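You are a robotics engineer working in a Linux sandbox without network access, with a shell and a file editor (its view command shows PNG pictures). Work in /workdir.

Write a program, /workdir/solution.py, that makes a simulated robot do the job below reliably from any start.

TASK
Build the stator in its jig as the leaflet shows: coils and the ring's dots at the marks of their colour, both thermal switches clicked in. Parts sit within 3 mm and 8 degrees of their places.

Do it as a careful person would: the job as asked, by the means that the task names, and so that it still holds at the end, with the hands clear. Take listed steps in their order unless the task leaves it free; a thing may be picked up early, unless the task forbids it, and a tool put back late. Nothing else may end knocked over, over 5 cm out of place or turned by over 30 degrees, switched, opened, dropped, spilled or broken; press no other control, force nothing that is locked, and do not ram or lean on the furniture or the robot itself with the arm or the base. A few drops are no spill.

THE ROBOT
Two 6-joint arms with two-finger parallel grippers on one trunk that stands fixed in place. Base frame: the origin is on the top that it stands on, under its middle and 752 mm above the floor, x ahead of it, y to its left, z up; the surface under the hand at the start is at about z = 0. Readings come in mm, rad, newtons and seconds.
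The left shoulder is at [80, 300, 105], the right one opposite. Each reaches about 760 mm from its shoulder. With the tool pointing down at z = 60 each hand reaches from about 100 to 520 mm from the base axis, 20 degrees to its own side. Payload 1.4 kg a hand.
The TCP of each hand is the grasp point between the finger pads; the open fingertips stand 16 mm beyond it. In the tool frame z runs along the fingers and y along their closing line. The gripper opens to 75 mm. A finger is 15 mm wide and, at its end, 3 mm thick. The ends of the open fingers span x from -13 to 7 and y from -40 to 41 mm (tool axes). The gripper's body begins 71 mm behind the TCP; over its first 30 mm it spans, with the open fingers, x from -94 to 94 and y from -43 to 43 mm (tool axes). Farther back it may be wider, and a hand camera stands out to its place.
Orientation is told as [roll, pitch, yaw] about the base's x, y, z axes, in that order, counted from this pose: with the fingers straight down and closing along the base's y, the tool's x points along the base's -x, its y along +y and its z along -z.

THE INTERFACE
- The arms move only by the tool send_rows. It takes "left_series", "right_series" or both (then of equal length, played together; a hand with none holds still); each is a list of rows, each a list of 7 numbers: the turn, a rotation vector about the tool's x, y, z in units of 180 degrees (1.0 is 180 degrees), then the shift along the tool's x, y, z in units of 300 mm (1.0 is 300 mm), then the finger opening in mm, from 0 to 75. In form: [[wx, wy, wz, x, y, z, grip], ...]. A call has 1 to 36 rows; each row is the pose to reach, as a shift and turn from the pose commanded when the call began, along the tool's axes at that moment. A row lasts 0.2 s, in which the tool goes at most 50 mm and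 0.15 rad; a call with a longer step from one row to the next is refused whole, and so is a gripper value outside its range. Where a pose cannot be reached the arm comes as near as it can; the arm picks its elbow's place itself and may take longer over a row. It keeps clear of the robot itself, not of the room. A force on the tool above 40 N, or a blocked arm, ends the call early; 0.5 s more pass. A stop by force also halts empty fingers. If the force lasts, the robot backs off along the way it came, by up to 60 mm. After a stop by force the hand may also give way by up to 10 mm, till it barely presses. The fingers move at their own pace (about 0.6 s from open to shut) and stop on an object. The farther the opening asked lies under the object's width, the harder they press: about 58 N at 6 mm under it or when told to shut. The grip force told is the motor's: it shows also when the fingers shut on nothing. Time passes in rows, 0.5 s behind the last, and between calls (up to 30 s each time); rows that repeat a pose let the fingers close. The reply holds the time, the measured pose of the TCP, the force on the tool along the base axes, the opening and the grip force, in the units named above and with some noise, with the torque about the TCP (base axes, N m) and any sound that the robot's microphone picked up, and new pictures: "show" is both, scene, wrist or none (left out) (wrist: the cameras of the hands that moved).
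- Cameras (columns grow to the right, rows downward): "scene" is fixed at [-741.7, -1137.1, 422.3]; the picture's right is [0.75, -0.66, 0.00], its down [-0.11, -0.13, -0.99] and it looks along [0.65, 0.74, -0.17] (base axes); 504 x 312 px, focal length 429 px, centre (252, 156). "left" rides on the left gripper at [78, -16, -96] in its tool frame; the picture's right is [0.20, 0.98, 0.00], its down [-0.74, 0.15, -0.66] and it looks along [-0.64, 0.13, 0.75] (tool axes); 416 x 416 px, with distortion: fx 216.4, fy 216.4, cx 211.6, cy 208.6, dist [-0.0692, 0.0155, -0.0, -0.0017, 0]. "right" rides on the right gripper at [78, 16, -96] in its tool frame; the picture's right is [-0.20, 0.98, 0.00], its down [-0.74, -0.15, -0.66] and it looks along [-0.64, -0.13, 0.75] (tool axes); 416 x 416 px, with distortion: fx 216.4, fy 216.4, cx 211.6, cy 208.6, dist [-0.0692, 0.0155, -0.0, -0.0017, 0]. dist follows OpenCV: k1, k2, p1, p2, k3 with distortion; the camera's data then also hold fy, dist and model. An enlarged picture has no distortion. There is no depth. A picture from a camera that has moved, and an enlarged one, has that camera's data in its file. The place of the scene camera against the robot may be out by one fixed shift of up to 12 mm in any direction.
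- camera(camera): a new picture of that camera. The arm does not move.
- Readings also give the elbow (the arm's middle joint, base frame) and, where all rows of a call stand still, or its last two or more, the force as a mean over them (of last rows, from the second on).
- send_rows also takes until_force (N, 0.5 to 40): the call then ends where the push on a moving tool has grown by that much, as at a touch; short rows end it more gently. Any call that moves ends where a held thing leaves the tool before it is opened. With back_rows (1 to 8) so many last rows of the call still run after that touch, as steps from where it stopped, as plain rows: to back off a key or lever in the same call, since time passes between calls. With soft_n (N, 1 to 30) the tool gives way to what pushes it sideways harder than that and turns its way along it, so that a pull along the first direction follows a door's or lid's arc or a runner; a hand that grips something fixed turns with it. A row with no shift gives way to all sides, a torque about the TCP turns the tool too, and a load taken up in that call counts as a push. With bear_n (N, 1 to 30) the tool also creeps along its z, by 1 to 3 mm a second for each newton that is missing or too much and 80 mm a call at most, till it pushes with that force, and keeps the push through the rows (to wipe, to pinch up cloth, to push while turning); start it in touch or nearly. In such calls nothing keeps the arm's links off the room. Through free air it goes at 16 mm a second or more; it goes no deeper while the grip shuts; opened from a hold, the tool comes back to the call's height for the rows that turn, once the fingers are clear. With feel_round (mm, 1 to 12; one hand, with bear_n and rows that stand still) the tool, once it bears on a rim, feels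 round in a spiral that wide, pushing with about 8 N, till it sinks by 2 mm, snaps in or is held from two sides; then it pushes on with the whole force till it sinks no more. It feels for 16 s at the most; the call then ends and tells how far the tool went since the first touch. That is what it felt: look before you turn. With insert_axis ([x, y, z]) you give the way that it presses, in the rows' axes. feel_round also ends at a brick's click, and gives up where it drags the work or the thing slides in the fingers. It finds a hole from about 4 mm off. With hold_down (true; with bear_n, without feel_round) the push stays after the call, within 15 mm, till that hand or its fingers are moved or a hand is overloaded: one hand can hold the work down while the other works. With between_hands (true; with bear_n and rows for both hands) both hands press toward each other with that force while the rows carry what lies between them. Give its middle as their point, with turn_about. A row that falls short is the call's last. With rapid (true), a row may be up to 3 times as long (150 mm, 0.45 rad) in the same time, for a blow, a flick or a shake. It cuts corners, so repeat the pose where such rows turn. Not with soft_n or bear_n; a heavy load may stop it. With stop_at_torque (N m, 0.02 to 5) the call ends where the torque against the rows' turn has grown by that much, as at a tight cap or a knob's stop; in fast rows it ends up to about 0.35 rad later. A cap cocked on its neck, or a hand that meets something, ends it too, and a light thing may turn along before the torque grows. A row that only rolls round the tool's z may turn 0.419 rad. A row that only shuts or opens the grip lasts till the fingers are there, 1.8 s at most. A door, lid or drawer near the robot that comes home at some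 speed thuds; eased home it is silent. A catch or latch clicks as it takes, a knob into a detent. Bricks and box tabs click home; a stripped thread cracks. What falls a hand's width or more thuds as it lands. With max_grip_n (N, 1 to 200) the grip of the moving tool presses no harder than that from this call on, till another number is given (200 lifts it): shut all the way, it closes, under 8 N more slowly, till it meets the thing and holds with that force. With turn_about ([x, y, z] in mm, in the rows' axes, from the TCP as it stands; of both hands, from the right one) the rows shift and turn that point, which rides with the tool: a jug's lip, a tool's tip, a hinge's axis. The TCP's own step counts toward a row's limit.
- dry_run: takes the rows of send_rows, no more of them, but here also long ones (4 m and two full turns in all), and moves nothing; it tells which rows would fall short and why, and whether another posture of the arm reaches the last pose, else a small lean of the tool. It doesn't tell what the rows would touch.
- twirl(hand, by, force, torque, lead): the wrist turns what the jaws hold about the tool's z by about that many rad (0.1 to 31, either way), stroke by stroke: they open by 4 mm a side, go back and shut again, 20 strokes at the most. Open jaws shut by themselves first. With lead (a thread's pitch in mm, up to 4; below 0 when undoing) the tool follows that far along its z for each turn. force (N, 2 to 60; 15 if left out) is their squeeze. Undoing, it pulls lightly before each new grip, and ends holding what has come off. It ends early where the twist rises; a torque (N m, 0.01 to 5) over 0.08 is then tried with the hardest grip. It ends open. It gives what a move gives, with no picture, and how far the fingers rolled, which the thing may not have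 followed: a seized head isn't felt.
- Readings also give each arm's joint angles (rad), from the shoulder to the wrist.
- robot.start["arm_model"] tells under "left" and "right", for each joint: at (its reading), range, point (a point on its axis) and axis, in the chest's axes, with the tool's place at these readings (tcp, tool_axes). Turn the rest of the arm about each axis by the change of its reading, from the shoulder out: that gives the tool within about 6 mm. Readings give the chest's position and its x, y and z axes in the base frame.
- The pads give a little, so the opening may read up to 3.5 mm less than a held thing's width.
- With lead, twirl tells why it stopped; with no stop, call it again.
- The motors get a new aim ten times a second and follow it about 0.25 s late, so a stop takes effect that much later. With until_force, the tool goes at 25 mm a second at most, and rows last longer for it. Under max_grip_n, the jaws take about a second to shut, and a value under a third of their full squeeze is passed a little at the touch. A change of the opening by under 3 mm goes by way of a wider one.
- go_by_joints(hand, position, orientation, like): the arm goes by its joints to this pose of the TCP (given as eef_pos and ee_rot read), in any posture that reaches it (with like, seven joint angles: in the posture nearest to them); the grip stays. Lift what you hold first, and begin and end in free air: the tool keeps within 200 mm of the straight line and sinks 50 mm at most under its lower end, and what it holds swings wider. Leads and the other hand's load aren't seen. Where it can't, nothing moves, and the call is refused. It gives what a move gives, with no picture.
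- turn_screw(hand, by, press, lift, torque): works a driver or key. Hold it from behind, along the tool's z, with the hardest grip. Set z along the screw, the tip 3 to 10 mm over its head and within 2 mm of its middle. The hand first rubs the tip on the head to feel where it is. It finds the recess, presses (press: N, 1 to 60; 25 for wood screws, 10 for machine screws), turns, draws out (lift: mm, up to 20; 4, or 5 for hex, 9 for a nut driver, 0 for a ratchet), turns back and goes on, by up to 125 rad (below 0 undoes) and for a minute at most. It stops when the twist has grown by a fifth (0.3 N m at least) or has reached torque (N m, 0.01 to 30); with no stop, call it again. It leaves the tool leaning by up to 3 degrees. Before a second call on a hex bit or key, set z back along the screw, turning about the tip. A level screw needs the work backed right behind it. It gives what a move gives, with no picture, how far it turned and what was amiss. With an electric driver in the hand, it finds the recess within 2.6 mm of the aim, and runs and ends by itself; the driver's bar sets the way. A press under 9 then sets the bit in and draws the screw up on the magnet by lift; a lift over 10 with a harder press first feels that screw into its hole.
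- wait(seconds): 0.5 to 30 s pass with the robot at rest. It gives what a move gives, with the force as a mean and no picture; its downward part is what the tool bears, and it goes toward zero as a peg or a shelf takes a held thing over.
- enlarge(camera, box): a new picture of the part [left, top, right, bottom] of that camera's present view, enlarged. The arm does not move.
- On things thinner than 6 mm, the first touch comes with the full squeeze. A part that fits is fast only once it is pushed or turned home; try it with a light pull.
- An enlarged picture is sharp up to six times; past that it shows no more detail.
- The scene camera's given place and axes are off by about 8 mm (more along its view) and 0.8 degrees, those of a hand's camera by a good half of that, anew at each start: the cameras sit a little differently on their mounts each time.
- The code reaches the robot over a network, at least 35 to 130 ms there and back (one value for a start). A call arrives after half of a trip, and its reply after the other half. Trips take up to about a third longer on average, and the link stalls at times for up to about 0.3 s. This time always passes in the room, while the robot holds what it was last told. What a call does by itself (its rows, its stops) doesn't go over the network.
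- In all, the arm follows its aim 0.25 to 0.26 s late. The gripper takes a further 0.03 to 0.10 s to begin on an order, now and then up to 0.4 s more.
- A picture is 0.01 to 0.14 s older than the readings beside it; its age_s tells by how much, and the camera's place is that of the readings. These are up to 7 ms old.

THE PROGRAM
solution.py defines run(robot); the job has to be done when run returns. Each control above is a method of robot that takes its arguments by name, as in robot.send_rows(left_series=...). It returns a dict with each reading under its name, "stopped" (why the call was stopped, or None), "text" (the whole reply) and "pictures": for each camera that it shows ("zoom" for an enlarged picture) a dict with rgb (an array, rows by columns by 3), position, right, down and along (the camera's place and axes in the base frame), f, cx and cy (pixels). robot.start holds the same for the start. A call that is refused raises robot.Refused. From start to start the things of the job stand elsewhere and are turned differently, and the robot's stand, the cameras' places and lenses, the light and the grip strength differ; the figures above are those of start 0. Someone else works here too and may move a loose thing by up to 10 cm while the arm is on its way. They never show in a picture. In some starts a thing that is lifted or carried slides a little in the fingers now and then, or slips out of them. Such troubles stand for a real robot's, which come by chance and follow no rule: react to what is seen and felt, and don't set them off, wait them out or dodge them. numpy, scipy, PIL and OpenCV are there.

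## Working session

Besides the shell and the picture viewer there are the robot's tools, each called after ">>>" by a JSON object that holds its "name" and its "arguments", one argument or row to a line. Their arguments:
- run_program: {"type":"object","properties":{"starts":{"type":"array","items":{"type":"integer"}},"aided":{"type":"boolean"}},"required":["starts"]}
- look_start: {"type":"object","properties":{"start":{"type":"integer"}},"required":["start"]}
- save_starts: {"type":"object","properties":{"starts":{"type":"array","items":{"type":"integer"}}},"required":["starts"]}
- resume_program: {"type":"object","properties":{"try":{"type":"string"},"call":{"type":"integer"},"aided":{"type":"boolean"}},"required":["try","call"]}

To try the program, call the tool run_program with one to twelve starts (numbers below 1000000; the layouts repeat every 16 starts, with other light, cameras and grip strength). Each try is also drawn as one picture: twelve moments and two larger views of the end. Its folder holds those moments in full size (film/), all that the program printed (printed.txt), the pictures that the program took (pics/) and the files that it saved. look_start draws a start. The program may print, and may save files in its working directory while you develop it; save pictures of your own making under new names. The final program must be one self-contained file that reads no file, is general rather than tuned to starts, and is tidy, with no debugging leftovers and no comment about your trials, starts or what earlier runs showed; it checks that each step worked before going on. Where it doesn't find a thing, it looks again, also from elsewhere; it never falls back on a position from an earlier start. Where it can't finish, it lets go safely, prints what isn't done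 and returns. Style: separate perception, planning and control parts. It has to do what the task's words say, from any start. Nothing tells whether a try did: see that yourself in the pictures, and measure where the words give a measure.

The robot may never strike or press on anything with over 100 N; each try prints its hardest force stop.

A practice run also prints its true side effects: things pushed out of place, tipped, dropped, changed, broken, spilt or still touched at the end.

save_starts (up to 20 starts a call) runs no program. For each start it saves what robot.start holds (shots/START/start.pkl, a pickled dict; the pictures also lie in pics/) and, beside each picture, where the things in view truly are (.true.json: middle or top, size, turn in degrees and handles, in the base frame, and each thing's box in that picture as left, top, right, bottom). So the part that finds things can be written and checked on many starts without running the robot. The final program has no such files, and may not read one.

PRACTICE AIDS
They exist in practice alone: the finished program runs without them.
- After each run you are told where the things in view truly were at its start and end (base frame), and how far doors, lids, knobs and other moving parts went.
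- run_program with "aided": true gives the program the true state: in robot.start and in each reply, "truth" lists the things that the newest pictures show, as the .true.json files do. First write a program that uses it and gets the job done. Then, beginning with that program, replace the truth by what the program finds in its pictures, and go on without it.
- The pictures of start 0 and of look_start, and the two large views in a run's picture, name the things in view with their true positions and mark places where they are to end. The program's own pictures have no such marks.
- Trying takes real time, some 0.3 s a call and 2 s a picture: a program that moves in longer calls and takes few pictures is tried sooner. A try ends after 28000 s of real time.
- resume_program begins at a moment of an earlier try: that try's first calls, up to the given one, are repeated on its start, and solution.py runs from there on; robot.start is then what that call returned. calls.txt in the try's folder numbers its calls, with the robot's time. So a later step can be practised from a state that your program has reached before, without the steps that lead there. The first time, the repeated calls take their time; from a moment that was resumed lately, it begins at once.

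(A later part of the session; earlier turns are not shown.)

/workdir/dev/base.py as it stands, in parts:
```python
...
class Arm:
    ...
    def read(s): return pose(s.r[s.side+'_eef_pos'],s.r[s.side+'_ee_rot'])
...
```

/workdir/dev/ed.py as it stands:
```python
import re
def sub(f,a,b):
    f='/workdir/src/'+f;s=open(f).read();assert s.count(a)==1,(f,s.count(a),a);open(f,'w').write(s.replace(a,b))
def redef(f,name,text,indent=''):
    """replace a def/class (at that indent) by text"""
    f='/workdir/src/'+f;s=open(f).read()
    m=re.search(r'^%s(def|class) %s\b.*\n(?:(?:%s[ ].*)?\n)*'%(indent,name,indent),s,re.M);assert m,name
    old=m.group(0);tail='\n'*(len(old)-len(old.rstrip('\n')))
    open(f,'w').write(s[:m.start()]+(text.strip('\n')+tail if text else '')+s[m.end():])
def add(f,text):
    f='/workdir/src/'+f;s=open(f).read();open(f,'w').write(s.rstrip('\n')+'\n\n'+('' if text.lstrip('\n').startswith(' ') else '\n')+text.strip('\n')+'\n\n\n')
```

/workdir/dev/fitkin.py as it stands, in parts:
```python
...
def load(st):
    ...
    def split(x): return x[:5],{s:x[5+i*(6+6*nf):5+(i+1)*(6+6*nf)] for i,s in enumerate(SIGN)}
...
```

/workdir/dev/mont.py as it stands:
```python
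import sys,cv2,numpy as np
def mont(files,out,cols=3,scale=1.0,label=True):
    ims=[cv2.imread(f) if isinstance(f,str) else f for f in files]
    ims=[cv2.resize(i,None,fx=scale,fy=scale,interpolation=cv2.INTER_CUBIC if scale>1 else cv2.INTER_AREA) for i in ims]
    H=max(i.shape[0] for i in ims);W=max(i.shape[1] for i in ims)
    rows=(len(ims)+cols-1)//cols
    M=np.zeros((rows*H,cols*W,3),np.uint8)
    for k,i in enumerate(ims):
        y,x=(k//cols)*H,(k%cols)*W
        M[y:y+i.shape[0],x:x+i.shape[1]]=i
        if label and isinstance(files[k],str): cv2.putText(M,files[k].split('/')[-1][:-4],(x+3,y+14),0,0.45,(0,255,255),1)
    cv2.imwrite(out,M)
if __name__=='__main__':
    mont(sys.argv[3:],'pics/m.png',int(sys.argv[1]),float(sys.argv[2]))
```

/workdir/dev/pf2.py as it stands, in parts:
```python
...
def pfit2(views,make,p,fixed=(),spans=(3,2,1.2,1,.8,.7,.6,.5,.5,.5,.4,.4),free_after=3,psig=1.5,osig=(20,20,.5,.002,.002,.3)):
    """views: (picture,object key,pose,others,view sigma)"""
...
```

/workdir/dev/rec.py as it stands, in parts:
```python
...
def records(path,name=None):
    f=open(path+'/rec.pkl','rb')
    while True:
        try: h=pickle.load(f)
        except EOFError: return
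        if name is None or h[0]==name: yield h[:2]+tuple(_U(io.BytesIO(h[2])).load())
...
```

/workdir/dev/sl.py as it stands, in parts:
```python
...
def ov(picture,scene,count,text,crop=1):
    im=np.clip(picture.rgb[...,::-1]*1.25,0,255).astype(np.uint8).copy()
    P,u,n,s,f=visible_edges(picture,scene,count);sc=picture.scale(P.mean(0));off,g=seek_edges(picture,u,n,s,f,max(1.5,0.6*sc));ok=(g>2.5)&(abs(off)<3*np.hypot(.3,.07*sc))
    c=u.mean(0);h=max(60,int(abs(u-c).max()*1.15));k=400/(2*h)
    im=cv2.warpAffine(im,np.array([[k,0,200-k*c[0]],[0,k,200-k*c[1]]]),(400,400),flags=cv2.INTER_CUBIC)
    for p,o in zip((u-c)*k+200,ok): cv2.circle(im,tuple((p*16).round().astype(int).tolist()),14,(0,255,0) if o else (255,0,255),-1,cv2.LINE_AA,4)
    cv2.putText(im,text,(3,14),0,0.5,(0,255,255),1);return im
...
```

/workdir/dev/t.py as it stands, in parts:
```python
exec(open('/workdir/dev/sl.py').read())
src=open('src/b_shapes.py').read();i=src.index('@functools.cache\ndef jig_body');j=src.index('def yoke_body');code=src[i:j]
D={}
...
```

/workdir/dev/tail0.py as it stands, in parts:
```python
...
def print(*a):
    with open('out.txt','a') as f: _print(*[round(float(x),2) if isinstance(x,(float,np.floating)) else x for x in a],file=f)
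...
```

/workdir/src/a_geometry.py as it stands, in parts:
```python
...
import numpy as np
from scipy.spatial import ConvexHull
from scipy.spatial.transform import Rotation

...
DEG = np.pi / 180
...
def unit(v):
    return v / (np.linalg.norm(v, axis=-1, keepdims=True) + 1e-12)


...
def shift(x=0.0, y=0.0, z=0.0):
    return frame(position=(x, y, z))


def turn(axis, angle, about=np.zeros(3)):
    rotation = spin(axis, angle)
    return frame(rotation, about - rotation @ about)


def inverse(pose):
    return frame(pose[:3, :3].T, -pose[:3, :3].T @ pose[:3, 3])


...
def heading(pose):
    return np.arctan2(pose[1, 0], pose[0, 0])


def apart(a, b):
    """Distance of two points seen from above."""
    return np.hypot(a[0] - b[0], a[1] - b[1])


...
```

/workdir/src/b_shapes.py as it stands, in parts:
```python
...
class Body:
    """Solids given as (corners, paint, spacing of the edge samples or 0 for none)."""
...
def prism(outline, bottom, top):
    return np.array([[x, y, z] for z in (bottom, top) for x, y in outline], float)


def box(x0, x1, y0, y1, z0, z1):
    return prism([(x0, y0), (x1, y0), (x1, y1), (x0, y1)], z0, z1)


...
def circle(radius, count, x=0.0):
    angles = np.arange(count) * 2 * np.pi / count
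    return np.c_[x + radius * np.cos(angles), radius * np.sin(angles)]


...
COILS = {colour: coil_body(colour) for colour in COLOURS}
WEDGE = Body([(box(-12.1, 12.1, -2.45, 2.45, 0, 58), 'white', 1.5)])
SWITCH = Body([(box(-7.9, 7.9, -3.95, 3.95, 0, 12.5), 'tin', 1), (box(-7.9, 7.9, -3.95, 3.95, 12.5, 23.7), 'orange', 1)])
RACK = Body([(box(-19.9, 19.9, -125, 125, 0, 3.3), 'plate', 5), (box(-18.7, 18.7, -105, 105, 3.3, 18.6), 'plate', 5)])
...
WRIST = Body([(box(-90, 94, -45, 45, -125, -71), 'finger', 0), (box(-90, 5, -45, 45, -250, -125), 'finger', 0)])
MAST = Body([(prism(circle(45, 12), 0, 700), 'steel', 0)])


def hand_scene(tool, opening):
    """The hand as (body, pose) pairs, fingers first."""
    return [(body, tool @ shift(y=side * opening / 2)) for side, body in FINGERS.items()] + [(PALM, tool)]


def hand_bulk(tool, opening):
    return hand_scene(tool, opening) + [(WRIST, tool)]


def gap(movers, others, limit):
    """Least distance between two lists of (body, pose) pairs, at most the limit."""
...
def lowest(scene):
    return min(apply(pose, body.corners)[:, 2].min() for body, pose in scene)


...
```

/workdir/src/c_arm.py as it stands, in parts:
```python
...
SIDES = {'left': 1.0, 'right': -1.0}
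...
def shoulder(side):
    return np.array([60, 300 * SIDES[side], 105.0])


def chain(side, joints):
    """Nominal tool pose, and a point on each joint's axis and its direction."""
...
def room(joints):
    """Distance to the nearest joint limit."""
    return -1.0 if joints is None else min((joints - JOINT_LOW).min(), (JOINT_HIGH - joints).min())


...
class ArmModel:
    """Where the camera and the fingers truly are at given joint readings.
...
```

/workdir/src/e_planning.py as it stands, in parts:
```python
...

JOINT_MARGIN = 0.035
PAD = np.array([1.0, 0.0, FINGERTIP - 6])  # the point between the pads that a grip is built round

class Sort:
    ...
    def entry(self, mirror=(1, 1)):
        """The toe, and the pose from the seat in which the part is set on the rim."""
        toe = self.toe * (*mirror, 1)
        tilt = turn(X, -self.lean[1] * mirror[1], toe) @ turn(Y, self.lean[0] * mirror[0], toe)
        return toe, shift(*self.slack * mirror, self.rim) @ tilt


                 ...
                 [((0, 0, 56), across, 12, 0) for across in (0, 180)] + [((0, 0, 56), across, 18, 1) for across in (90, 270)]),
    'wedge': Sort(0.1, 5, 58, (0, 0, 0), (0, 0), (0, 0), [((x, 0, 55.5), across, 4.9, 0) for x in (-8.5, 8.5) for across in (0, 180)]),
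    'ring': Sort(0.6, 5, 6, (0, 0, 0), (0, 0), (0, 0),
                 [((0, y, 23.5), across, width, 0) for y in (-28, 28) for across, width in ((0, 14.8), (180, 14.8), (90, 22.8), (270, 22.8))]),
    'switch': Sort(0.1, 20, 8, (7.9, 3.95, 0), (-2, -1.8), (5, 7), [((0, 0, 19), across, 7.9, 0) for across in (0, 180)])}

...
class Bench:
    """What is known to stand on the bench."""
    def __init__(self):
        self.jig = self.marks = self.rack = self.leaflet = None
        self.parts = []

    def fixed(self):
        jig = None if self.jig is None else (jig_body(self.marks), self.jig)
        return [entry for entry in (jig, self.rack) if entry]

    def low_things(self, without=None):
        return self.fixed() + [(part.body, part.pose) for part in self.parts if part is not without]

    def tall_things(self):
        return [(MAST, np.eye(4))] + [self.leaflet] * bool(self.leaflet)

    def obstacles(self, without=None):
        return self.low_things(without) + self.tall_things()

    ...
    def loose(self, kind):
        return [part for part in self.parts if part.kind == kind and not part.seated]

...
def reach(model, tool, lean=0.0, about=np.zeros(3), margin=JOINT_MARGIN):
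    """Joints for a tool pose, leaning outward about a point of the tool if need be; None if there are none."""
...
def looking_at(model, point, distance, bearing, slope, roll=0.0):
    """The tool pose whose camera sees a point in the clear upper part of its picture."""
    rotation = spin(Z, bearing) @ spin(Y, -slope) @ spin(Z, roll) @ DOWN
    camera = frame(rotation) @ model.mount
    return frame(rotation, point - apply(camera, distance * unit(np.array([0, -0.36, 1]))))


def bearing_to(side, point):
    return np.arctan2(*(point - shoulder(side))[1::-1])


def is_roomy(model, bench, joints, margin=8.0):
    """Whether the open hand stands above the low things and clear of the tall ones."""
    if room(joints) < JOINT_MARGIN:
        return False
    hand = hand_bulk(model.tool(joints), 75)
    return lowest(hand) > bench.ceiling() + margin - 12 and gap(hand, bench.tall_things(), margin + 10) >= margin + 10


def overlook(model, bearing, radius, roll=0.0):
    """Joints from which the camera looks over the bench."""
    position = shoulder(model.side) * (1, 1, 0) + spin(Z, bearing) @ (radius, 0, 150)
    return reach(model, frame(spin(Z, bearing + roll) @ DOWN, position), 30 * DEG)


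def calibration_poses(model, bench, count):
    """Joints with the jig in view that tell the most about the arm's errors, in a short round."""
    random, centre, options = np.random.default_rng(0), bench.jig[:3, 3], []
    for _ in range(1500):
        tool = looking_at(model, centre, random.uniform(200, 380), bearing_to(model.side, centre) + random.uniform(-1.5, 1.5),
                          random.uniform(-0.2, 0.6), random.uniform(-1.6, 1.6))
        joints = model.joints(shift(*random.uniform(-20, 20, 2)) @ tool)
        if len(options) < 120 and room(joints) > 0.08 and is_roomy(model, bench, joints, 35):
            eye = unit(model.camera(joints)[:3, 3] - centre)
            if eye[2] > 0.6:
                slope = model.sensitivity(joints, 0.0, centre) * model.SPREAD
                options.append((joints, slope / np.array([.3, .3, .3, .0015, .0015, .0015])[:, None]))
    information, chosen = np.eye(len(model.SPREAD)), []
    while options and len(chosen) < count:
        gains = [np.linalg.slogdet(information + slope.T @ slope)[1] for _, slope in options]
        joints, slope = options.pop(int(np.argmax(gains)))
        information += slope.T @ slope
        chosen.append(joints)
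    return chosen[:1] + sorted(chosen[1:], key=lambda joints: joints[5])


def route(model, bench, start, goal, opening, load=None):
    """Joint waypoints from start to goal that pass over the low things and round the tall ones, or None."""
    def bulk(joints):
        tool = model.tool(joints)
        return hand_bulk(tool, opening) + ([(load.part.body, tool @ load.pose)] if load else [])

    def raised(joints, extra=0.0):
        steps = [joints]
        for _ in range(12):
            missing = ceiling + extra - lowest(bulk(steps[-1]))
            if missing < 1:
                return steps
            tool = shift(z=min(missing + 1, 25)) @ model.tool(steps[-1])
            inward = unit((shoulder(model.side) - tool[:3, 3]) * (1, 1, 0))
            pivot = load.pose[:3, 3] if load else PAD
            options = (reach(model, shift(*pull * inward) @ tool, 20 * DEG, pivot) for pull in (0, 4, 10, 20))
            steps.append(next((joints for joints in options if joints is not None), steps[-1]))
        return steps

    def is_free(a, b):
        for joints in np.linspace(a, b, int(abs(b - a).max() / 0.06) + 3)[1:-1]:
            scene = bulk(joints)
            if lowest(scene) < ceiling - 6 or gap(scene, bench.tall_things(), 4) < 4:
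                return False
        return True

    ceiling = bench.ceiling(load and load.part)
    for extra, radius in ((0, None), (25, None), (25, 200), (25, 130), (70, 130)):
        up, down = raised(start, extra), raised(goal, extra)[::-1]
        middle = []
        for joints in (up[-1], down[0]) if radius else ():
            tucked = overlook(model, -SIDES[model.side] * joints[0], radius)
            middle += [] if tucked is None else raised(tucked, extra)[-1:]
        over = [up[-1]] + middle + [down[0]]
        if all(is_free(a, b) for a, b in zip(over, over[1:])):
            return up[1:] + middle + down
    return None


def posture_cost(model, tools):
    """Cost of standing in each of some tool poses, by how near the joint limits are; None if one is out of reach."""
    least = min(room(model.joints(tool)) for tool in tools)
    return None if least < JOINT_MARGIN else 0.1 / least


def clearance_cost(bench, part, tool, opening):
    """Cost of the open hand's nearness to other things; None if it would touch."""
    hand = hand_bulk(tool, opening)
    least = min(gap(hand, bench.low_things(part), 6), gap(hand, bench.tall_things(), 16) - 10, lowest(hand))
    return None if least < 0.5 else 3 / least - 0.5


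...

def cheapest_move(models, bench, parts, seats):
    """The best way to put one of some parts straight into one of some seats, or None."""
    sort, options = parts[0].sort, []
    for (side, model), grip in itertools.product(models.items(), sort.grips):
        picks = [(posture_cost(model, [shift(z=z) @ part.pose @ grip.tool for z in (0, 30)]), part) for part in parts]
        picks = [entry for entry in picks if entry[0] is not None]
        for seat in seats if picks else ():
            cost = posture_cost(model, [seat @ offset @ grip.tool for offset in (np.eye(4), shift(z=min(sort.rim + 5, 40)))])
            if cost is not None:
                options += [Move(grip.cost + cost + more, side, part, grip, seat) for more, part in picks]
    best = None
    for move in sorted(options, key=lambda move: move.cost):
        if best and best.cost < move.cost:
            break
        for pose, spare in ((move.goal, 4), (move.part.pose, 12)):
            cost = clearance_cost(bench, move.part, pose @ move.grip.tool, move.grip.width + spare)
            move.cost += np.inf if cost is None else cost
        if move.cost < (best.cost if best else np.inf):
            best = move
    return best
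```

```bash
cd /workdir && grep -h "^#.*done\|^# .*survey" runs/030_start0/out.txt | tr '\n' ';'; echo; awk '/^== wedge/{n++} n>=1&&n<=3' runs/030_start0/out.txt | grep -v "world\|guide" | cut -c1-110 | head -60
```

```text
# 104 survey [] 36 134;# 126 done yoke 42 181;# 154 done red 48 232;# 179 done red 52 276;# 202 done yellow 54 317;# 236 done yellow 56 369;# 260 done blue 58 410;# 287 done blue 60 458;# 313 done wedge 63 503;# 338 done wedge 66 549;# 387 done wedge 70 639;# 414 done wedge 72 687;# 439 done wedge 74 730;# 465 done wedge 75 773;# 489 done ring 78 808;# 515 done switch 80 855;# 540 done switch 81 899;
== wedge right 1.65 287
 inspect 0.96 [ 2.4   0.17 -3.22 -0.28 -0.23  0.27]
 inspect 0.97 [-0.02  0.33 -0.21 -0.04 -0.16  0.11]
 inspect 0.86 [ 0.53 -0.46  0.19 -0.03 -0.13  0.01]
 at grip [ 1.73 -0.87  0.4   0.07  0.28 -0.13]
 hold 0.99 [ 1.57 -0.33 -0.11  0.1   0.98 -0.06] width 3.4
  offset True [ 0.29  0.31 69.39] [ 0.15  0.16 -0.03] [0.3, 1.1, 0.8] 
 hold 0.88 [ 2.69 -0.09 -2.21  0.23  0.44  0.09] width 3.4
# 300 above wedge 62 478
  offset True [-1.6   0.01 61.11] [-0.14 -0.14 -0.04] [-0.1, 0.2, -0.6] 
  offset False [ 2.4  -1.91 52.66] [-0.75 -0.98 -0.1 ] [-0.5, -0.4, 0.2] 
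  offset False [ 2.4  -1.91 52.66] [-0.75 -0.98 -0.1 ] [-0.5, -0.4, 0.2] 
  offset False [ 0.2   0.28 37.78] [-0.12 -0.03 -0.13] [0.3, 1.0, -0.1] 
  offset False [ 0.59 -0.1  23.21] [-0.25 -0.24 -0.1 ] [0.7, 0.5, 0.5] 
  offset False [2.28 1.75 8.67] [-0.01 -0.3  -0.09] [1.3, 0.7, 1.2] 
  offset False [ 2.37 -1.14 -1.27] [-0.29 -0.74  0.14] [-2.6, -3.1, 2.4] 
 seated 0.81 [ 1.06 -1.41 -1.56 -0.33 -0.22  0.15]
# 313 done wedge 63 503
== wedge right 2.85 313
 inspect 0.96 [ 4.06 -1.71 -3.33 -0.29 -0.49  0.  ]
 inspect 0.98 [ 0.76  1.97 -0.6  -0.   -0.44  0.33]
 inspect 0.6 [-5.88  2.74  6.44  0.08  0.23 13.81]
 at grip [  5.69   1.34  -6.75  -2.78   0.4  -13.67]
 hold 0.98 [ 2.61 -0.05 -6.43 -0.07  2.02  0.51] width 3.5
  offset True [-1.46 -0.06 66.77] [ 0.04  0.53 -0.28] [0.8, 1.4, -0.2] 
 hold 0.9 [ 3.24  0.07 -5.65  0.18  0.82  0.36] width 3.5
# 325 above wedge 65 523
  offset True [-1.37  0.   62.61] [ 0.06  0.14 -0.06] [-1.4, -0.8, -0.9] 
  offset False [-3.14  2.09 54.4 ] [0.09 1.21 0.3 ] [-0.7, 0.5, -0.2] 
  offset False [-3.14  2.09 54.4 ] [0.09 1.21 0.3 ] [-0.7, 0.5, -0.2] 
  offset False [-0.86  0.33 40.03] [0.11 0.33 0.06] [0.8, 1.4, -0.7] 
  offset False [ 0.43  0.4  25.3 ] [ 0.18  0.34 -0.08] [0.9, 2.3, 0.1] 
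  offset False [ 0.43  2.08 11.59] [-0.05  0.12  0.27] [-0.9, -2.6, -0.7] 
  offset False [1.38 2.28 2.39] [ 0.11 -0.12  0.02] [-0.9, -1.0, 5.3] 
 seated 0.71 [ 0.27 -2.14 -0.61 -2.85  0.32 -1.81]
# 338 done wedge 66 549
== wedge right 2.87 338
 inspect 0.97 [ 3.59 -0.05 -3.29 -0.3  -0.5   0.26]
 inspect 0.98 [ 0.88 -0.9  -0.27 -0.01 -0.46 -0.14]
 inspect 0.99 [ 1.19  1.03 -0.57 -0.07 -0.01  0.49]
 at grip [ 0.43  0.34  2.16 -0.03  0.4  -0.34]
 hold 0.96 [ 2.29 -0.27  0.94  0.17 -0.24 -0.1 ] width 3.5
  offset True [-1.43 -0.67 67.65] [-0.14  0.15  0.38] [-1.6, -1.2, -1.1] 
 hold 0.98 [ 2.28 -0.3   0.62  0.25 -0.15 -0.19] width 3.5
# 350 above wedge 68 568
  offset True [-0.33  1.28 59.57] [-0.2   0.07  0.1 ] [0.2, 0.2, -0.4] 
  offset False [-1.11 -4.25 51.34] [-1.13  0.72 -0.03] [0.3, -0.1, 0.2] 
  offset False [-1.11 -4.25 51.34] [-1.13  0.72 -0.03] [0.3, -0.1, 0.2] 
  offset False [ 0.9   0.89 42.14] [ 0.46 -0.25 -0.04] [0.9, 1.1, 2.4] 
  offset True [-1.04  2.42 42.09] [ 0.44 -0.26  0.26] [0.9, 1.1, 2.4] 
  offset False [-1.53  1.9  41.52] [ 0.23 -0.26  0.44] [-1.3, -1.2, 4.1] 
  offset False [-1.49  0.68 41.05] [ 0.   -0.26  0.34] [0.2, -1.0, 2.0] 
  offset False [-1.52 -3.57 32.59] [-1.49  0.33  0.23] [1.2, 2.4, 2.8] 
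  offset False [-1.52 -3.57 32.59] [-1.49  0.33  0.23] [1.2, 2.4, 2.8] 
  offset False [-1.34 -1.33 32.24] [ 0.58 -0.54  0.42] [0.3, 0.1, 4.0] 
  offset False [-1.34 -1.33 32.24] [ 0.58 -0.54  0.42] [0.3, 0.1, 4.0] 
  offset True [ 1.08  0.9  71.66] [ 0.26  0.   -0.39] [-1.2, -0.2, 0.0] 
 hold 0.96 [ 0.76 -0.53  0.8   0.02  1.51 -0.16] width 3.5
# 362 above wedge 69 592
  offset True [-0.29 -0.59 60.81] [-0.36  0.32  0.01] [0.6, 0.5, -0.2] 
```

```bash
cd /workdir && cat dev/pf2.py; python3 - <<'E'
import re,glob
for f in sorted(glob.glob('/workdir/runs/030_*/out.txt')):
    t=open(f).read()
    print(f[-14:],'guide',sorted(float(x) for x in re.findall(r'guide (\S+)',t))[:5],'world',sorted(float(x) for x in re.findall(r'world (\S+)',t))[:5])
    print([ (m[0][:2],m[1][0],m[2]) for m in re.findall(r'== (\w+) (\w+) (\S+)',t)])
E
```

```text
exec(open('/workdir/dev/sl.py').read())
from scipy.spatial import cKDTree
def pfit2(views,make,p,fixed=(),spans=(3,2,1.2,1,.8,.7,.6,.5,.5,.5,.4,.4),free_after=3,psig=1.5,osig=(20,20,.5,.002,.002,.3)):
    """views: (picture,object key,pose,others,view sigma)"""
    p=dict(p);p0=dict(p);keys=[k for k in p if k not in fixed];nk=len(keys);objs={v[1]:v[2].copy() for v in views};oi={k:i for i,k in enumerate(objs)}
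    X=np.zeros((len(views),6));n=nk+6*len(objs)+6*len(views)
    for it,span in enumerate(spans):
        S=make(p);B=Body(S);C=B.corners
        # each sample as a mix of two corners
        pairs=[]
        base=np.cumsum([0]+[len(s[0]) for s in S])
        def mix(pt,t):
            d=C-pt;al=d@t;off=np.linalg.norm(d-al[:,None]*t,axis=1);ok=off<1e-5
            for b0,b1 in zip(base,base[1:]):
                idx=[i for i in range(b0,b1) if ok[i]]
                if len(idx)>=2 and al[idx].min()<0<al[idx].max():
                    i,j=idx[al[idx].argmin()],idx[al[idx].argmax()];return i,j,-al[i]/(al[j]-al[i])
        M=np.array([mix(a,t) for a,t in zip(B.points,B.tangents)]);I,J,w=M[:,0].astype(int),M[:,1].astype(int),M[:,2:]
        dP=[]
        for k in keys: q=dict(p);q[k]+=0.01;d=(np.vstack([s[0] for s in make(q)])-C)/0.01;dP.append(d[I]*(1-w)+d[J]*w)
        dP=np.array(dP);tree=cKDTree(B.points);A=[];b=[];W=[];SC=[]
        for i,(pic,key,_,others,sig) in enumerate(views):
            T=objs[key]@from_twist(X[i]);P,u,nn,st,fa=visible_edges(pic,[(B,T)]+others,1)
            if len(P)<8: continue
            sc=pic.scale(P.mean(0));off,g=seek_edges(pic,u,nn,st,fa,max(1.5,span*sc));L=apply(inverse(T),P);idx=tree.query(L)[1]
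            gr=np.stack([((pic.project(P+0.01*ax)-u)*nn).sum(1)/0.01 for ax in T[:3,:3].T],1)
            Jt=np.c_[gr,np.cross(L,gr)];a=np.zeros((len(P),n));a[:,:nk]=np.einsum('knc,nc->nk',dP[:,idx],gr)
            o=nk+6*oi[key];a[:,o:o+6]=Jt;o=nk+6*len(objs)+6*i;a[:,o:o+6]=Jt
            A.append(a/sc);b.append(off/sc);W.append(np.minimum(g/12,1)*np.where(fa,.4,1))
        A=np.vstack(A);b=np.concatenate(b);W=np.concatenate(W)/0.25**2;x=np.zeros(n)
        pr=np.r_[np.full(nk,1/(0.01 if it<free_after else psig)),np.tile(1/np.array(osig),len(objs)),np.concatenate([1/np.array(v[4]) for v in views])]
        x0=np.r_[[p[k]-p0[k] for k in keys],np.concatenate([[0,0,T[2,3],*(to_twist(turn(Z,-heading(T))@T)[3:5]),0] for T in objs.values()]),X.ravel()]
        for c in (2,3,4,5,5):
            ww=W/(1+((b-A@x)*c/span)**2);H=(A*ww[:,None]).T@A+np.diag(pr**2);x=np.linalg.solve(H,(A*ww[:,None]).T@b-pr**2*x0)
        for k,d in zip(keys,x): p[k]+=d
        for k in objs: objs[k]=objs[k]@from_twist(x[nk+6*oi[k]:][:6])
        X+=x[nk+6*len(objs):].reshape(-1,6)
    sd=np.sqrt(np.diag(np.linalg.inv(H)))
    print('res',np.median(abs(b-A@x)[W>4]).round(3),'X sd',X.std(0)*(1,1,1,57,57,57));print(' '.join(f'{k}={p[k]:.2f}({s:.2f})' for k,s in zip(keys,sd)))
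    B=Body(make(p))
    return p,[(v[0],[(B,objs[v[1]]@from_twist(x))]+v[3]) for v,x in zip(views,X)]
start0/out.txt guide [0.67, 0.68, 0.68, 0.69, 0.72] world [0.94, 0.95, 0.96, 0.96, 0.97]
[('yo', 'l', '0.59'), ('re', 'l', '1.22'), ('re', 'l', '1.38'), ('ye', 'l', '1.34'), ('ye', 'l', '3.48'), ('bl', 'l', '1.01'), ('bl', 'l', '3.2'), ('we', 'r', '1.65'), ('we', 'r', '2.85'), ('we', 'r', '2.87'), ('we', 'r', '3.01'), ('we', 'r', '3.24'), ('we', 'r', '3.41'), ('ri', 'r', '1.12'), ('sw', 'r', '1.49'), ('sw', 'r', '2.26')]
start1/out.txt guide [0.81, 0.82, 0.83, 0.87, 0.9] world [0.99, 1.0, 1.0, 1.0, 1.0]
[('yo', 'l', '0.54'), ('re', 'r', '0.77'), ('re', 'l', '1.2'), ('ye', 'r', '1.53')]
tart16/out.txt guide [0.6, 0.61, 0.62, 0.66, 0.72] world [0.96, 1.0, 1.0, 1.0, 1.0]
[('yo', 'l', '0.59'), ('re', 'l', '1.21'), ('re', 'l', '1.38'), ('ye', 'l', '1.34'), ('ye', 'l', '3.49'), ('bl', 'l', '1.0'), ('bl', 'l', '2.86'), ('we', 'r', '1.65')]
start5/out.txt guide [0.66, 0.69, 0.7, 0.71, 0.71] world [0.87, 0.9, 0.91, 0.92, 0.93]
[('yo', 'l', '0.41'), ('re', 'l', '0.73'), ('re', 'r', '2.56'), ('ye', 'l', '0.92'), ('ye', 'l', '2.23'), ('bl', 'l', '0.68'), ('bl', 'l', '2.99'), ('we', 'r', '2.11'), ('we', 'r', '2.93'), ('we', 'r', '3.08'), ('we', 'r', '3.67'), ('we', 'r', '3.95'), ('we', 'l', '4.46'), ('ri', 'l', '0.58'), ('sw', 'l', '1.42'), ('sw', 'r', '2.34')]
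```

```bash
cd /workdir && cat > /tmp/a.py <<'E'
exec(open('/workdir/dev/pf2.py').read())
import copy
V={'w':[],'s':[]}
for run in ('030_start0','030_start5'):
  for name,n,a,k,r in records('/workdir/runs/'+run,'fit_edges'):
    picture,origin,movers,others=a[0][0];body=movers[0][0]
    if body in (WEDGE,SWITCH) and len(movers)==1 and r[-1]>0.6:
        seated=abs(a[1][0,0]-1)<1e-6
        pose=origin@movers[0][1] if seated else origin@r[0]@movers[0][1]
        if not seated:
            z=4 if body is WEDGE else 0
            d=pose[:3,3]-picture.eye;pose=shift(*(d*(z-pose[2,3])/d[2]))@pose
            pose=shift(*pose[:3,3])@turn(Z,heading(pose))
        W=inverse(pose);p=copy.copy(picture);p.pose=W@picture.pose;p.eye=p.pose[:3,3]
        V['w' if body is WEDGE else 's'].append((p,(run,n),np.eye(4),[(b,W@q) for b,q in others],(.1,.1,.2,.001,.001,.001) if seated else (3,3,1.5,.005,.005,.02),seated))
print({k:(len(v),sum(x[5] for x in v)) for k,v in V.items()})
def mw(p): return [(box(-p['a'],p['a'],-p['b'],p['b'],0,p['h']),'white',1.5)]
def ms(p): return [(box(-p['a'],p['a'],-p['b'],p['b'],0,p['m']),'tin',1),(box(-p['c'],p['c'],-p['d'],p['d'],p['m'],p['h']),'orange',1)]
p,o=pfit2(V['w'],mw,dict(a=12.1,b=2.45,h=58),osig=(.7,.5,.3,.005,.005,.02),free_after=2,spans=(2,1.2,1,.8,.7,.6,.5,.5,.4))
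ims=[ov(a,s,1,'') for a,s in o[2::9]][:3]
p,o=pfit2(V['s'],ms,dict(a=7.9,b=3.95,c=7.9,d=3.95,m=12.5,h=23.7),osig=(.4,.4,.3,.005,.005,.02),free_after=2,spans=(2,1.2,1,.8,.7,.6,.5,.5,.4))
ims+=[ov(a,s,1,'') for a,s in o[1::2]][:6]
mont(ims,'/workdir/pics/m.png',3,1)
E
python3 /tmp/a.py
```

```text
{'w': (47, np.int64(12)), 's': (13, np.int64(3))}Traceback (most recent call last):
  File "/tmp/a.py", line 19, in <module>
    p,o=pfit2(V['w'],mw,dict(a=12.1,b=2.45,h=58),osig=(.7,.5,.3,.005,.005,.02),free_after=2,spans=(2,1.2,1,.8,.7,.6,.5,.5,.4))
        ~~~~~^^^^^^^^^^^^^^^^^^^^^^^^^^^^^^^^^^^^^^^^^^^^^^^^^^^^^^^^^^^^^^^^^^^^^^^^^^^^^^^^^^^^^^^^^^^^^^^^^^^^^^^^^^^^^^^^^
  File "<string>", line 22, in pfit2
ValueError: too many values to unpack (expected 5)
```

View /workdir/pics/m.png

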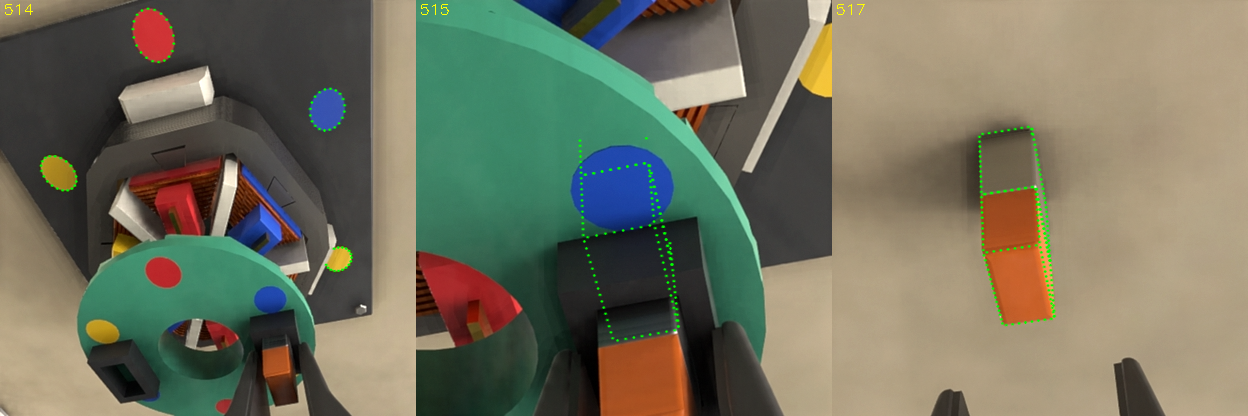

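```bash
cd /workdir && sed -i "s/,seated))/))/; /^print({k/d" /tmp/a.py && python3 /tmp/a.py
```

```text
res 0.02 X sd [0.94 0.27 0.24 0.03 0.01 0.01]
a=12.17(0.04) b=2.34(0.01) h=57.03(0.23)
res 0.067 X sd [0.37 0.15 0.42 0.06 0.05 0.06]
a=7.90(0.07) b=3.95(0.02) c=7.94(0.05) d=3.93(0.02) m=12.82(0.09) h=23.52(0.13)
```

View /workdir/pics/m.png

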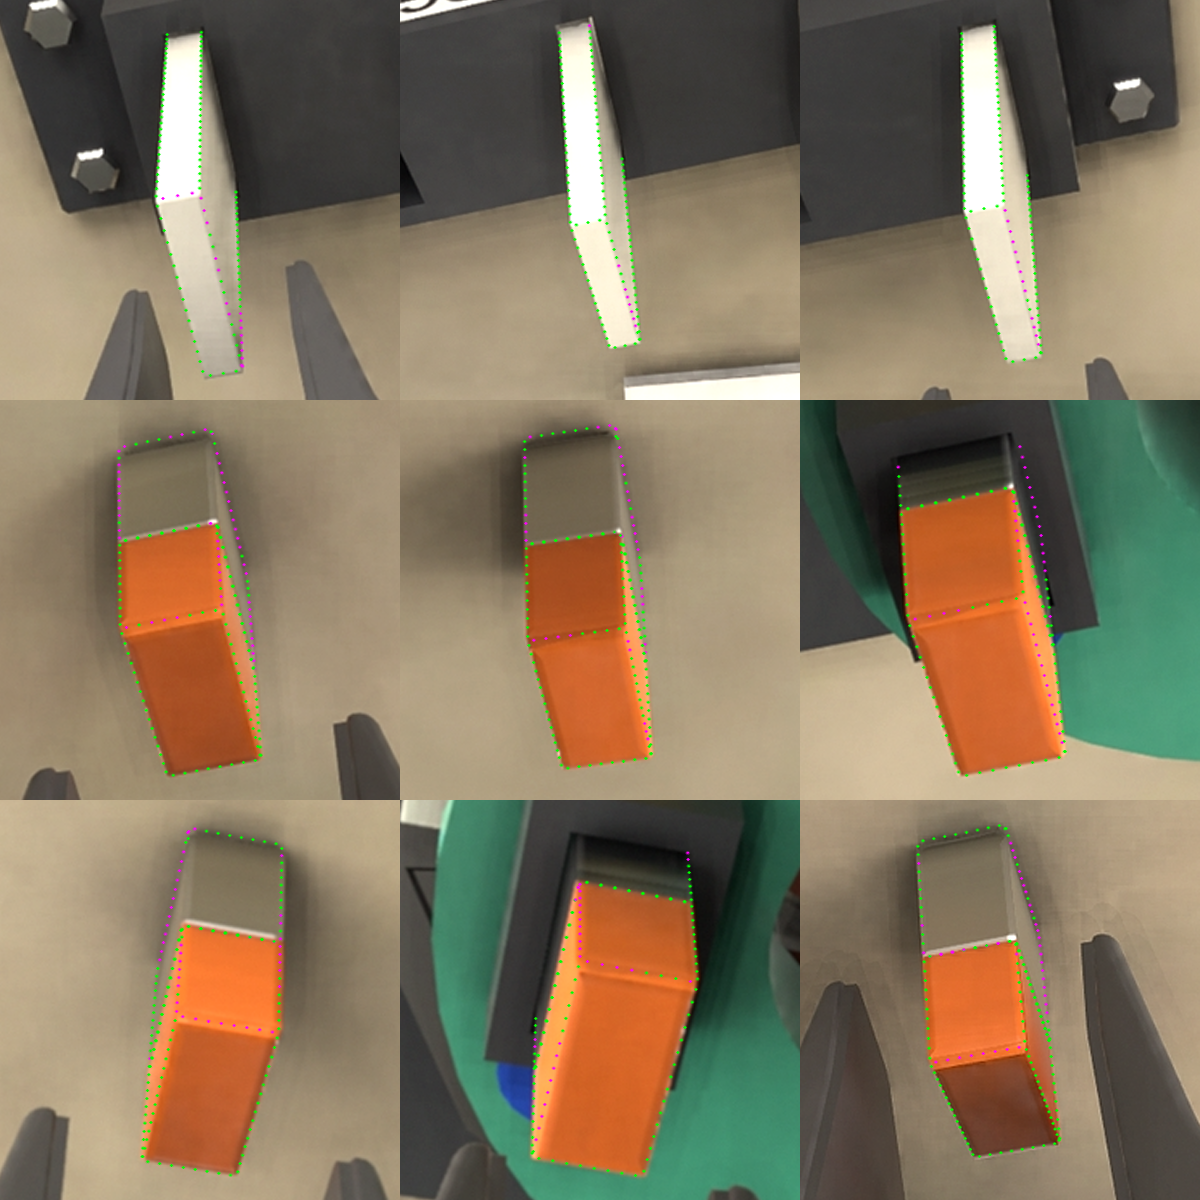

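```bash
cd /workdir && python3 - <<'E'
s=open('/tmp/a.py').read()
s=s[:s.index('def mw')]+'''
for run in ('030_start0','030_start5'):
  for name,n,a,k,r in records('/workdir/runs/'+run,'search_edges'):
    picture,origin,movers,others=a[0];body=movers[0][0]
    if body in (WEDGE,SWITCH) and r[-1]>0.6:
        pose=origin@r[0]@movers[0][1]
        W=inverse(pose);p=copy.copy(picture);p.pose=W@picture.pose;p.eye=p.pose[:3,3]
        V['w' if body is WEDGE else 's'].append((p,(run,n),np.eye(4),[(b,W@q) for b,q in others],(3,.3,3,.005,.05,.005)))
def mw(p): return [(box(-p['a'],p['a'],-p['b'],p['b'],0,p['h']),'white',1.5)]
def ms(p): return [(box(-p['a'],p['a'],-p['b'],p['b'],0,p['m']),'tin',1),(box(-p['c'],p['c'],-p['d'],p['d'],p['m'],p['h']),'orange',1)]
for fx in ((),('h',)):
    p,o=pfit2(V['w'],mw,dict(a=12.1,b=2.4,h=58),fixed=fx,osig=(.7,.5,.3,.005,.005,.02),free_after=2,spans=(2,1.2,1,.8,.7,.6,.5,.5,.4))
p,o=pfit2(V['s'],ms,dict(a=7.9,b=3.95,c=7.9,d=3.95,m=12.5,h=23.7),osig=(.4,.4,.3,.005,.005,.02),free_after=2,spans=(2,1.2,1,.8,.7,.6,.5,.5,.4))
'''
open('/tmp/a.py','w').write(s)
E
python3 /tmp/a.py
```

```text
res 0.021 X sd [0.85 0.21 1.22 0.05 0.41 0.01]
a=12.20(0.04) b=2.35(0.01) h=57.04(0.18)
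res 0.024 X sd [0.87 0.25 1.2  0.05 0.45 0.01]
a=12.10(0.03) b=2.34(0.01)
res 0.06 X sd [0.45 0.13 0.56 0.08 0.56 0.07]
a=7.90(0.06) b=3.95(0.02) c=7.91(0.05) d=3.94(0.01) m=12.72(0.08) h=23.48(0.12)
```

```bash
cd /workdir && cp -r src src_030 && cat > /tmp/e.py <<'E'
import sys;sys.path.insert(0,'/workdir/dev')
from ed import *
sub('a_geometry.py','from scipy.spatial import ConvexHull\n','from scipy.sparse.csgraph import dijkstra\nfrom scipy.spatial import ConvexHull\n')
sub('b_shapes.py',"box(-12.1, 12.1, -2.45, 2.45, 0, 58)","box(-12.1, 12.1, -2.34, 2.34, 0, 57.6)")
sub('b_shapes.py',"3.95, 0, 12.5), 'tin', 1), (box(-7.9, 7.9, -3.95, 3.95, 12.5, 23.7)","3.95, 0, 12.7), 'tin', 1), (box(-7.9, 7.9, -3.95, 3.95, 12.7, 23.5)")
sub('b_shapes.py',"MAST = Body([(prism(circle(45, 12), 0, 700), 'steel', 0)])\n","""MAST = Body([(prism(circle(45, 12), 0, 700), 'steel', 0)])
PARKED_ARM = Body([(box(-70, 70, -75, 260, 0, 450), 'finger', 0)])  # origin under its shoulder, y outward
""")
f='e_planning.py'
sub(f,"[((0, 0, 19), across, 7.9, 0)","[((0, 0, 21), across, 7.9, 0)")
sub(f,"across, 4.9, 0) for x","across, 4.6, 0) for x")
redef(f,'tall_things','''
    def tall_things(self, side):
        """What an arm has to pass round: the mast, the other arm and the leaflet."""
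        other_arm = turn(Z, np.pi * (side == 'left')) @ shift(-60 * SIDES[side], 300)
        return [(MAST, np.eye(4)), (PARKED_ARM, other_arm)] + [self.leaflet] * bool(self.leaflet)
''','    ')
redef(f,'obstacles','','    ')
sub(f,"        self.parts = []\n","        self.parts = []\n        self.clutter = []  # (body, pose) of things that are no parts\n")
sub(f,"return [entry for entry in (jig, self.rack) if entry]","return [entry for entry in (jig, self.rack) if entry] + self.clutter")
redef(f,'is_roomy','''
def arm_room(side, joints):
    """Like room, and nil where the forearm would pass near the mast."""
    if joints is None:
        return -1.0
    base, wrist = chain(side, joints)[1][[0, 4], :2]
    nearest = base + (wrist - base) * np.clip(-base @ (wrist - base) / np.sum((wrist - base) ** 2), 0, 1)
    return room(joints) if np.hypot(*nearest) > 95 else 0.0


def is_roomy(model, bench, joints, margin=8.0):
    """Whether the open hand stands above the low things and clear of the tall ones."""
    if arm_room(model.side, joints) < JOINT_MARGIN:
        return False
    hand = hand_bulk(model.tool(joints), 75)
    return lowest(hand) > bench.ceiling() + margin - 12 and gap(hand, bench.tall_things(model.side), margin + 10) >= margin + 10
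''')
sub(f,"def calibration_poses(",'''def viewpoints(model, bench, point, distance):
    """Joints from which the camera sees a point from above, each from another side."""
    for offset in (0, 0.8, -0.8, 1.6, -1.6):
        for slope, share in itertools.product((0, 0.2, 0.4, 0.6), (1, 0.8)):
            joints = model.joints(looking_at(model, point, share * distance, bearing_to(model.side, point) + offset, slope))
            if is_roomy(model, bench, joints):
                yield joints
                break


def calibration_poses(''')
redef(f,'route','''
def route(model, bench, start, goal, opening, load=None):
    """Joint waypoints from start to goal that pass over the low things and round the tall ones, or None."""
    def bulk(joints):
        tool = model.tool(joints)
        return hand_bulk(tool, opening) + ([(load.part.body, tool @ load.pose)] if load else [])

    def raised(joints, extra=0.0):
        steps = [joints]
        for _ in range(12):
            missing = ceiling + extra - lowest(bulk(steps[-1]))
            if missing < 1:
                break
            tool = shift(z=min(missing + 1, 25)) @ model.tool(steps[-1])
            inward = unit((shoulder(model.side) - tool[:3, 3]) * (1, 1, 0))
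            pivot = load.pose[:3, 3] if load else PAD
            options = (reach(model, shift(*pull * inward) @ tool, 20 * DEG, pivot) for pull in (0, 4, 10, 20))
            steps.append(next((joints for joints in options if joints is not None), steps[-1]))
        return steps

    @functools.cache
    def is_free(first, second):
        a, b = nodes[first], nodes[second]
        for joints in np.linspace(a, b, int(abs(b - a).max() / 0.06) + 3)[1:-1]:
            scene = bulk(joints)
            spare = 12 * min(1, abs(joints - a).max() / 0.3, abs(joints - b).max() / 0.3)  # the ends may lie nearer
            if lowest(scene) < floor or gap(scene, tall, 13) < spare or arm_room(model.side, joints) == 0:
                return False
        return True

    ceiling, tall = bench.ceiling(load and load.part), bench.tall_things(model.side)
    up, down = raised(start), raised(goal)[::-1]
    nodes = [up[-1], down[0]]
    floor = min(ceiling - 6, *(lowest(bulk(joints)) - 3 for joints in nodes))
    if is_free(0, 1):
        return up[1:] + down
    bearings = -SIDES[model.side] * np.linspace(start[0], goal[0], 3)
    bearings = [*bearings, bearings.min() - 0.4, bearings.max() + 0.4]
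    rolls = {round(-SIDES[model.side] * joints[5], 2) for joints in (start, goal, 0 * goal)}
    detours = [overlook(model, *station) for station in itertools.product(bearings, (130, 200, 290, 380), rolls)]
    nodes += [raised(joints, 25)[-1] for joints in nodes + detours if joints is not None]
    lengths = np.array([[0.3 + np.linalg.norm(a - b) for a in nodes] for b in nodes])
    while True:
        distances, previous = dijkstra(lengths, indices=1, return_predecessors=True)
        if np.isinf(distances[0]):
            return None
        path = [0]
        while path[-1] != 1:
            path.append(previous[path[-1]])
        blocked = next((edge for edge in itertools.pairwise(path) if not is_free(*sorted(edge))), None)
        if blocked is None:
            return up[1:] + [nodes[index] for index in path[1:-1]] + down
        lengths[blocked] = lengths[blocked[::-1]] = np.inf
''')
sub(f,"least = min(room(model.joints(tool)) for tool in tools)","least = min(arm_room(model.side, model.joints(tool)) for tool in tools)")
sub(f,"def clearance_cost(bench, part, tool, opening):","def clearance_cost(bench, side, part, tool, opening):")
sub(f,"gap(hand, bench.tall_things(), 16) - 10","gap(hand, bench.tall_things(side), 16) - 10")
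redef(f,'Move','''
def widest_opening(bench, part, tool, width):
    """How far the fingers can open round a part without coming near another thing."""
    others = bench.low_things(part)
    return width + next((spare for spare in (20, 16, 12, 9, 7) if gap(hand_scene(tool, width + spare), others, 2) >= 2), 5)


class Move:
    """One way to carry a part to a pose: to a seat, or to a place on the bench."""

    def __init__(self, cost, side, part, grip, goal):
        self.cost, self.side, self.part, self.grip, self.goal = cost, side, part, grip, goal
        self.is_final = True
''')
redef(f,'cheapest_move','''
def cheapest_move(models, bench, parts, goals, tolls=None):
    """The best way to carry one of some parts straight to one of some goals, each with its own toll, or None."""
    sort, options = parts[0].sort, []
    for (side, model), grip in itertools.product(models.items(), sort.grips):
        picks = [(posture_cost(model, [shift(z=z) @ part.pose @ grip.tool for z in (0, 30)]), part) for part in parts]
        picks = [entry for entry in picks if entry[0] is not None]
        for goal, toll in zip(goals, tolls or itertools.repeat(0)) if picks else ():
            cost = posture_cost(model, [shift(z=z) @ goal @ grip.tool for z in (0, min(sort.rim + 5, 40))])
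            if cost is not None:
                options += [Move(grip.cost + cost + more + toll, side, part, grip, goal) for more, part in picks]
    best = None
    for move in sorted(options, key=lambda move: move.cost):
        if best and best.cost < move.cost:
            break
        for pose, spare in ((move.goal, 4), (move.part.pose, 12)):
            cost = clearance_cost(bench, move.side, move.part, pose @ move.grip.tool, move.grip.width + spare)
            move.cost += np.inf if cost is None else cost
        if move.cost < (best.cost if best else np.inf):
            best = move
    return best


def free_places(bench, part):
    """Places on the bench where a part can be set down, well apart, those near the jig first."""
    clearing = Body([(prism(circle(np.hypot(*part.body.corners.T[:2]).max() + 25, 12), 0, 60), 'bench', 0)])
    others = bench.low_things(part) + bench.tall_things('left') + bench.tall_things('right')
    grid = itertools.product(np.arange(140, 500, 20), np.arange(-420, 421, 20))
    chosen = []
    for place in sorted(grid, key=lambda place: apart(place, bench.jig[:3, 3])):
        if all(apart(place, other) > 70 for other in chosen) and gap([(clearing, shift(*place))], others, 1) >= 1:
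            chosen.append(place)
            yield shift(*place)


def relay(models, bench, part, seats):
    """A move that stands a part on the bench so that a second one can take it to a seat, or None."""
    best, start = None, part.pose
    for count, place in enumerate(itertools.islice(free_places(bench, part), 12)):
        goals, tolls = [], []
        for angle in np.arange(0, 360 / SYMMETRY.get(part.kind, 1), 45) * DEG:
            part.pose = place @ turn(Z, angle)
            onward = cheapest_move(models, bench, [part], seats)
            goals += [part.pose] * bool(onward)
            tolls += [onward.cost] if onward else []
        part.pose = start
        move = cheapest_move(models, bench, [part], goals, tolls)
        if move and (best is None or move.cost < best.cost):
            best, move.is_final = move, False
        if best and best.cost < 4 + 2 * count:
            break
    return best


def next_move(models, bench, kind):
    """The next carry for a kind of part: into a seat if that can be done well, else by way of the bench."""
    parts, seats = bench.loose(kind), bench.seats(kind)
    if len(parts) == len(seats) == 2:  # the first of a pair should leave the second a seat that it can take
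        plans = [[cheapest_move(models, bench, [part], [seat]) for part, seat in zip(parts, order)] for order in (seats, seats[::-1])]
        moves = min(plans, key=lambda plan: sum(move.cost if move else 20 for move in plan))
    else:
        moves = [cheapest_move(models, bench, parts, seats)]
    move = min(filter(None, moves), key=lambda move: move.cost, default=None)
    if move and move.cost < 7:
        return move
    moves = [move] + [relay(models, bench, part, seats) for part in ([move.part] if move else parts[:2])]
    return min(filter(None, moves), key=lambda move: move.cost, default=None)


def parking_move(model, bench, load):
    """Where a part in the fingers can be stood on the bench, or None."""
    for place in itertools.islice(free_places(bench, load.part), 20):
        goals = [place @ turn(Z, angle * DEG) for angle in range(0, 360, 30)]
        costs = [(posture_cost(model, [shift(z=z) @ goal @ inverse(load.pose) for z in (0, 30)]),
                  clearance_cost(bench, model.side, load.part, goal @ inverse(load.pose), load.grip.width + 12)) for goal in goals]
        options = [(sum(cost), k) for k, cost in enumerate(costs) if None not in cost]
        if options:
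            return goals[min(options)[1]]
    return None
''')
sub(f,"JOINT_MARGIN = 0.035\n","""WANTED = {'yoke': 1, 'red': 2, 'yellow': 2, 'blue': 2, 'wedge': 6, 'ring': 1, 'switch': 2}  # in the leaflet's order
SYMMETRY = {'yoke': 6, 'wedge': 2, 'ring': 2, 'switch': 2}
JOINT_MARGIN = 0.035
""")
E
python3 /tmp/e.py; grep -n "def overlook" -A5 src/e_planning.py; python3 - <<'E'
exec(open('/workdir/dev/sl.py').read())
for s in SIDES:
    m=ArmModel(s,np.eye(4));print(s,overlook(m,0.2,200,0.5)/DEG, overlook(m,SIDES[s]*90*DEG,150)/DEG,Bench().tall_things(s)[1][1][:3,3])
import json,glob
for L in (4,14):
    seen={}
    for f in glob.glob(f'/workdir/shots/{L}/pics/*.true.json'):
        for t in json.load(open(f))['things']: seen[(t['name'],tuple(t['centre'][:2]))]=t['yaw']
    print(L,[(k[0].split()[0][:5],*map(int,k[1]),int(v)) for k,v in sorted(seen.items())])
E
```

```text
168:def overlook(model, bearing, radius, roll=0.0):
169-    """Joints from which the camera looks over the bench."""
170-    position = shoulder(model.side) * (1, 1, 0) + spin(Z, bearing) @ (radius, 0, 150)
171-    return reach(model, frame(spin(Z, bearing + roll) @ DOWN, position), 30 * DEG)
172-
173-
left [-16.29  -6.22 105.07  81.45  90.24  23.82] [-89.02 -16.88 112.75  83.65  90.91   0.98] [  60. -300.    0.]
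right [ 16.29  -6.22 105.07  81.45  89.76 -23.82] [-89.02 -16.88 112.75  83.65  90.91   0.98] [ 60. 300.   0.]
4 [('blue', -101, 35, -171), ('blue', -25, 269, 154), ('link', 353, -207, -8), ('red', 22, 114, -44), ('red', 102, -30, 123), ('slot', 445, -92, 45), ('slot', 471, -117, 45), ('slot', 496, -143, 45), ('slot', 522, -168, 45), ('slot', 547, -194, 45), ('slot', 573, -219, 45), ('stato', 173, 117, -125), ('therm', 413, -294, -149), ('therm', 462, -214, -7), ('yello', 67, -99, -92), ('yello', 162, 386, 71)]
14 [('blue', 58, -137, 22), ('blue', 148, -121, -46), ('link', 425, -351, -83), ('red', 306, -192, 160), ('red', 313, 148, 155), ('slot', 587, -233, 45), ('slot', 612, -259, 45), ('slot', 638, -284, 45), ('slot', 663, -310, 45), ('slot', 689, -335, 45), ('slot', 714, -361, 45), ('stato', 341, -19, -39), ('therm', 389, -488, 26), ('therm', 475, -440, -148), ('wire', 424, 382, -80), ('yello', 271, -132, 117)]
```

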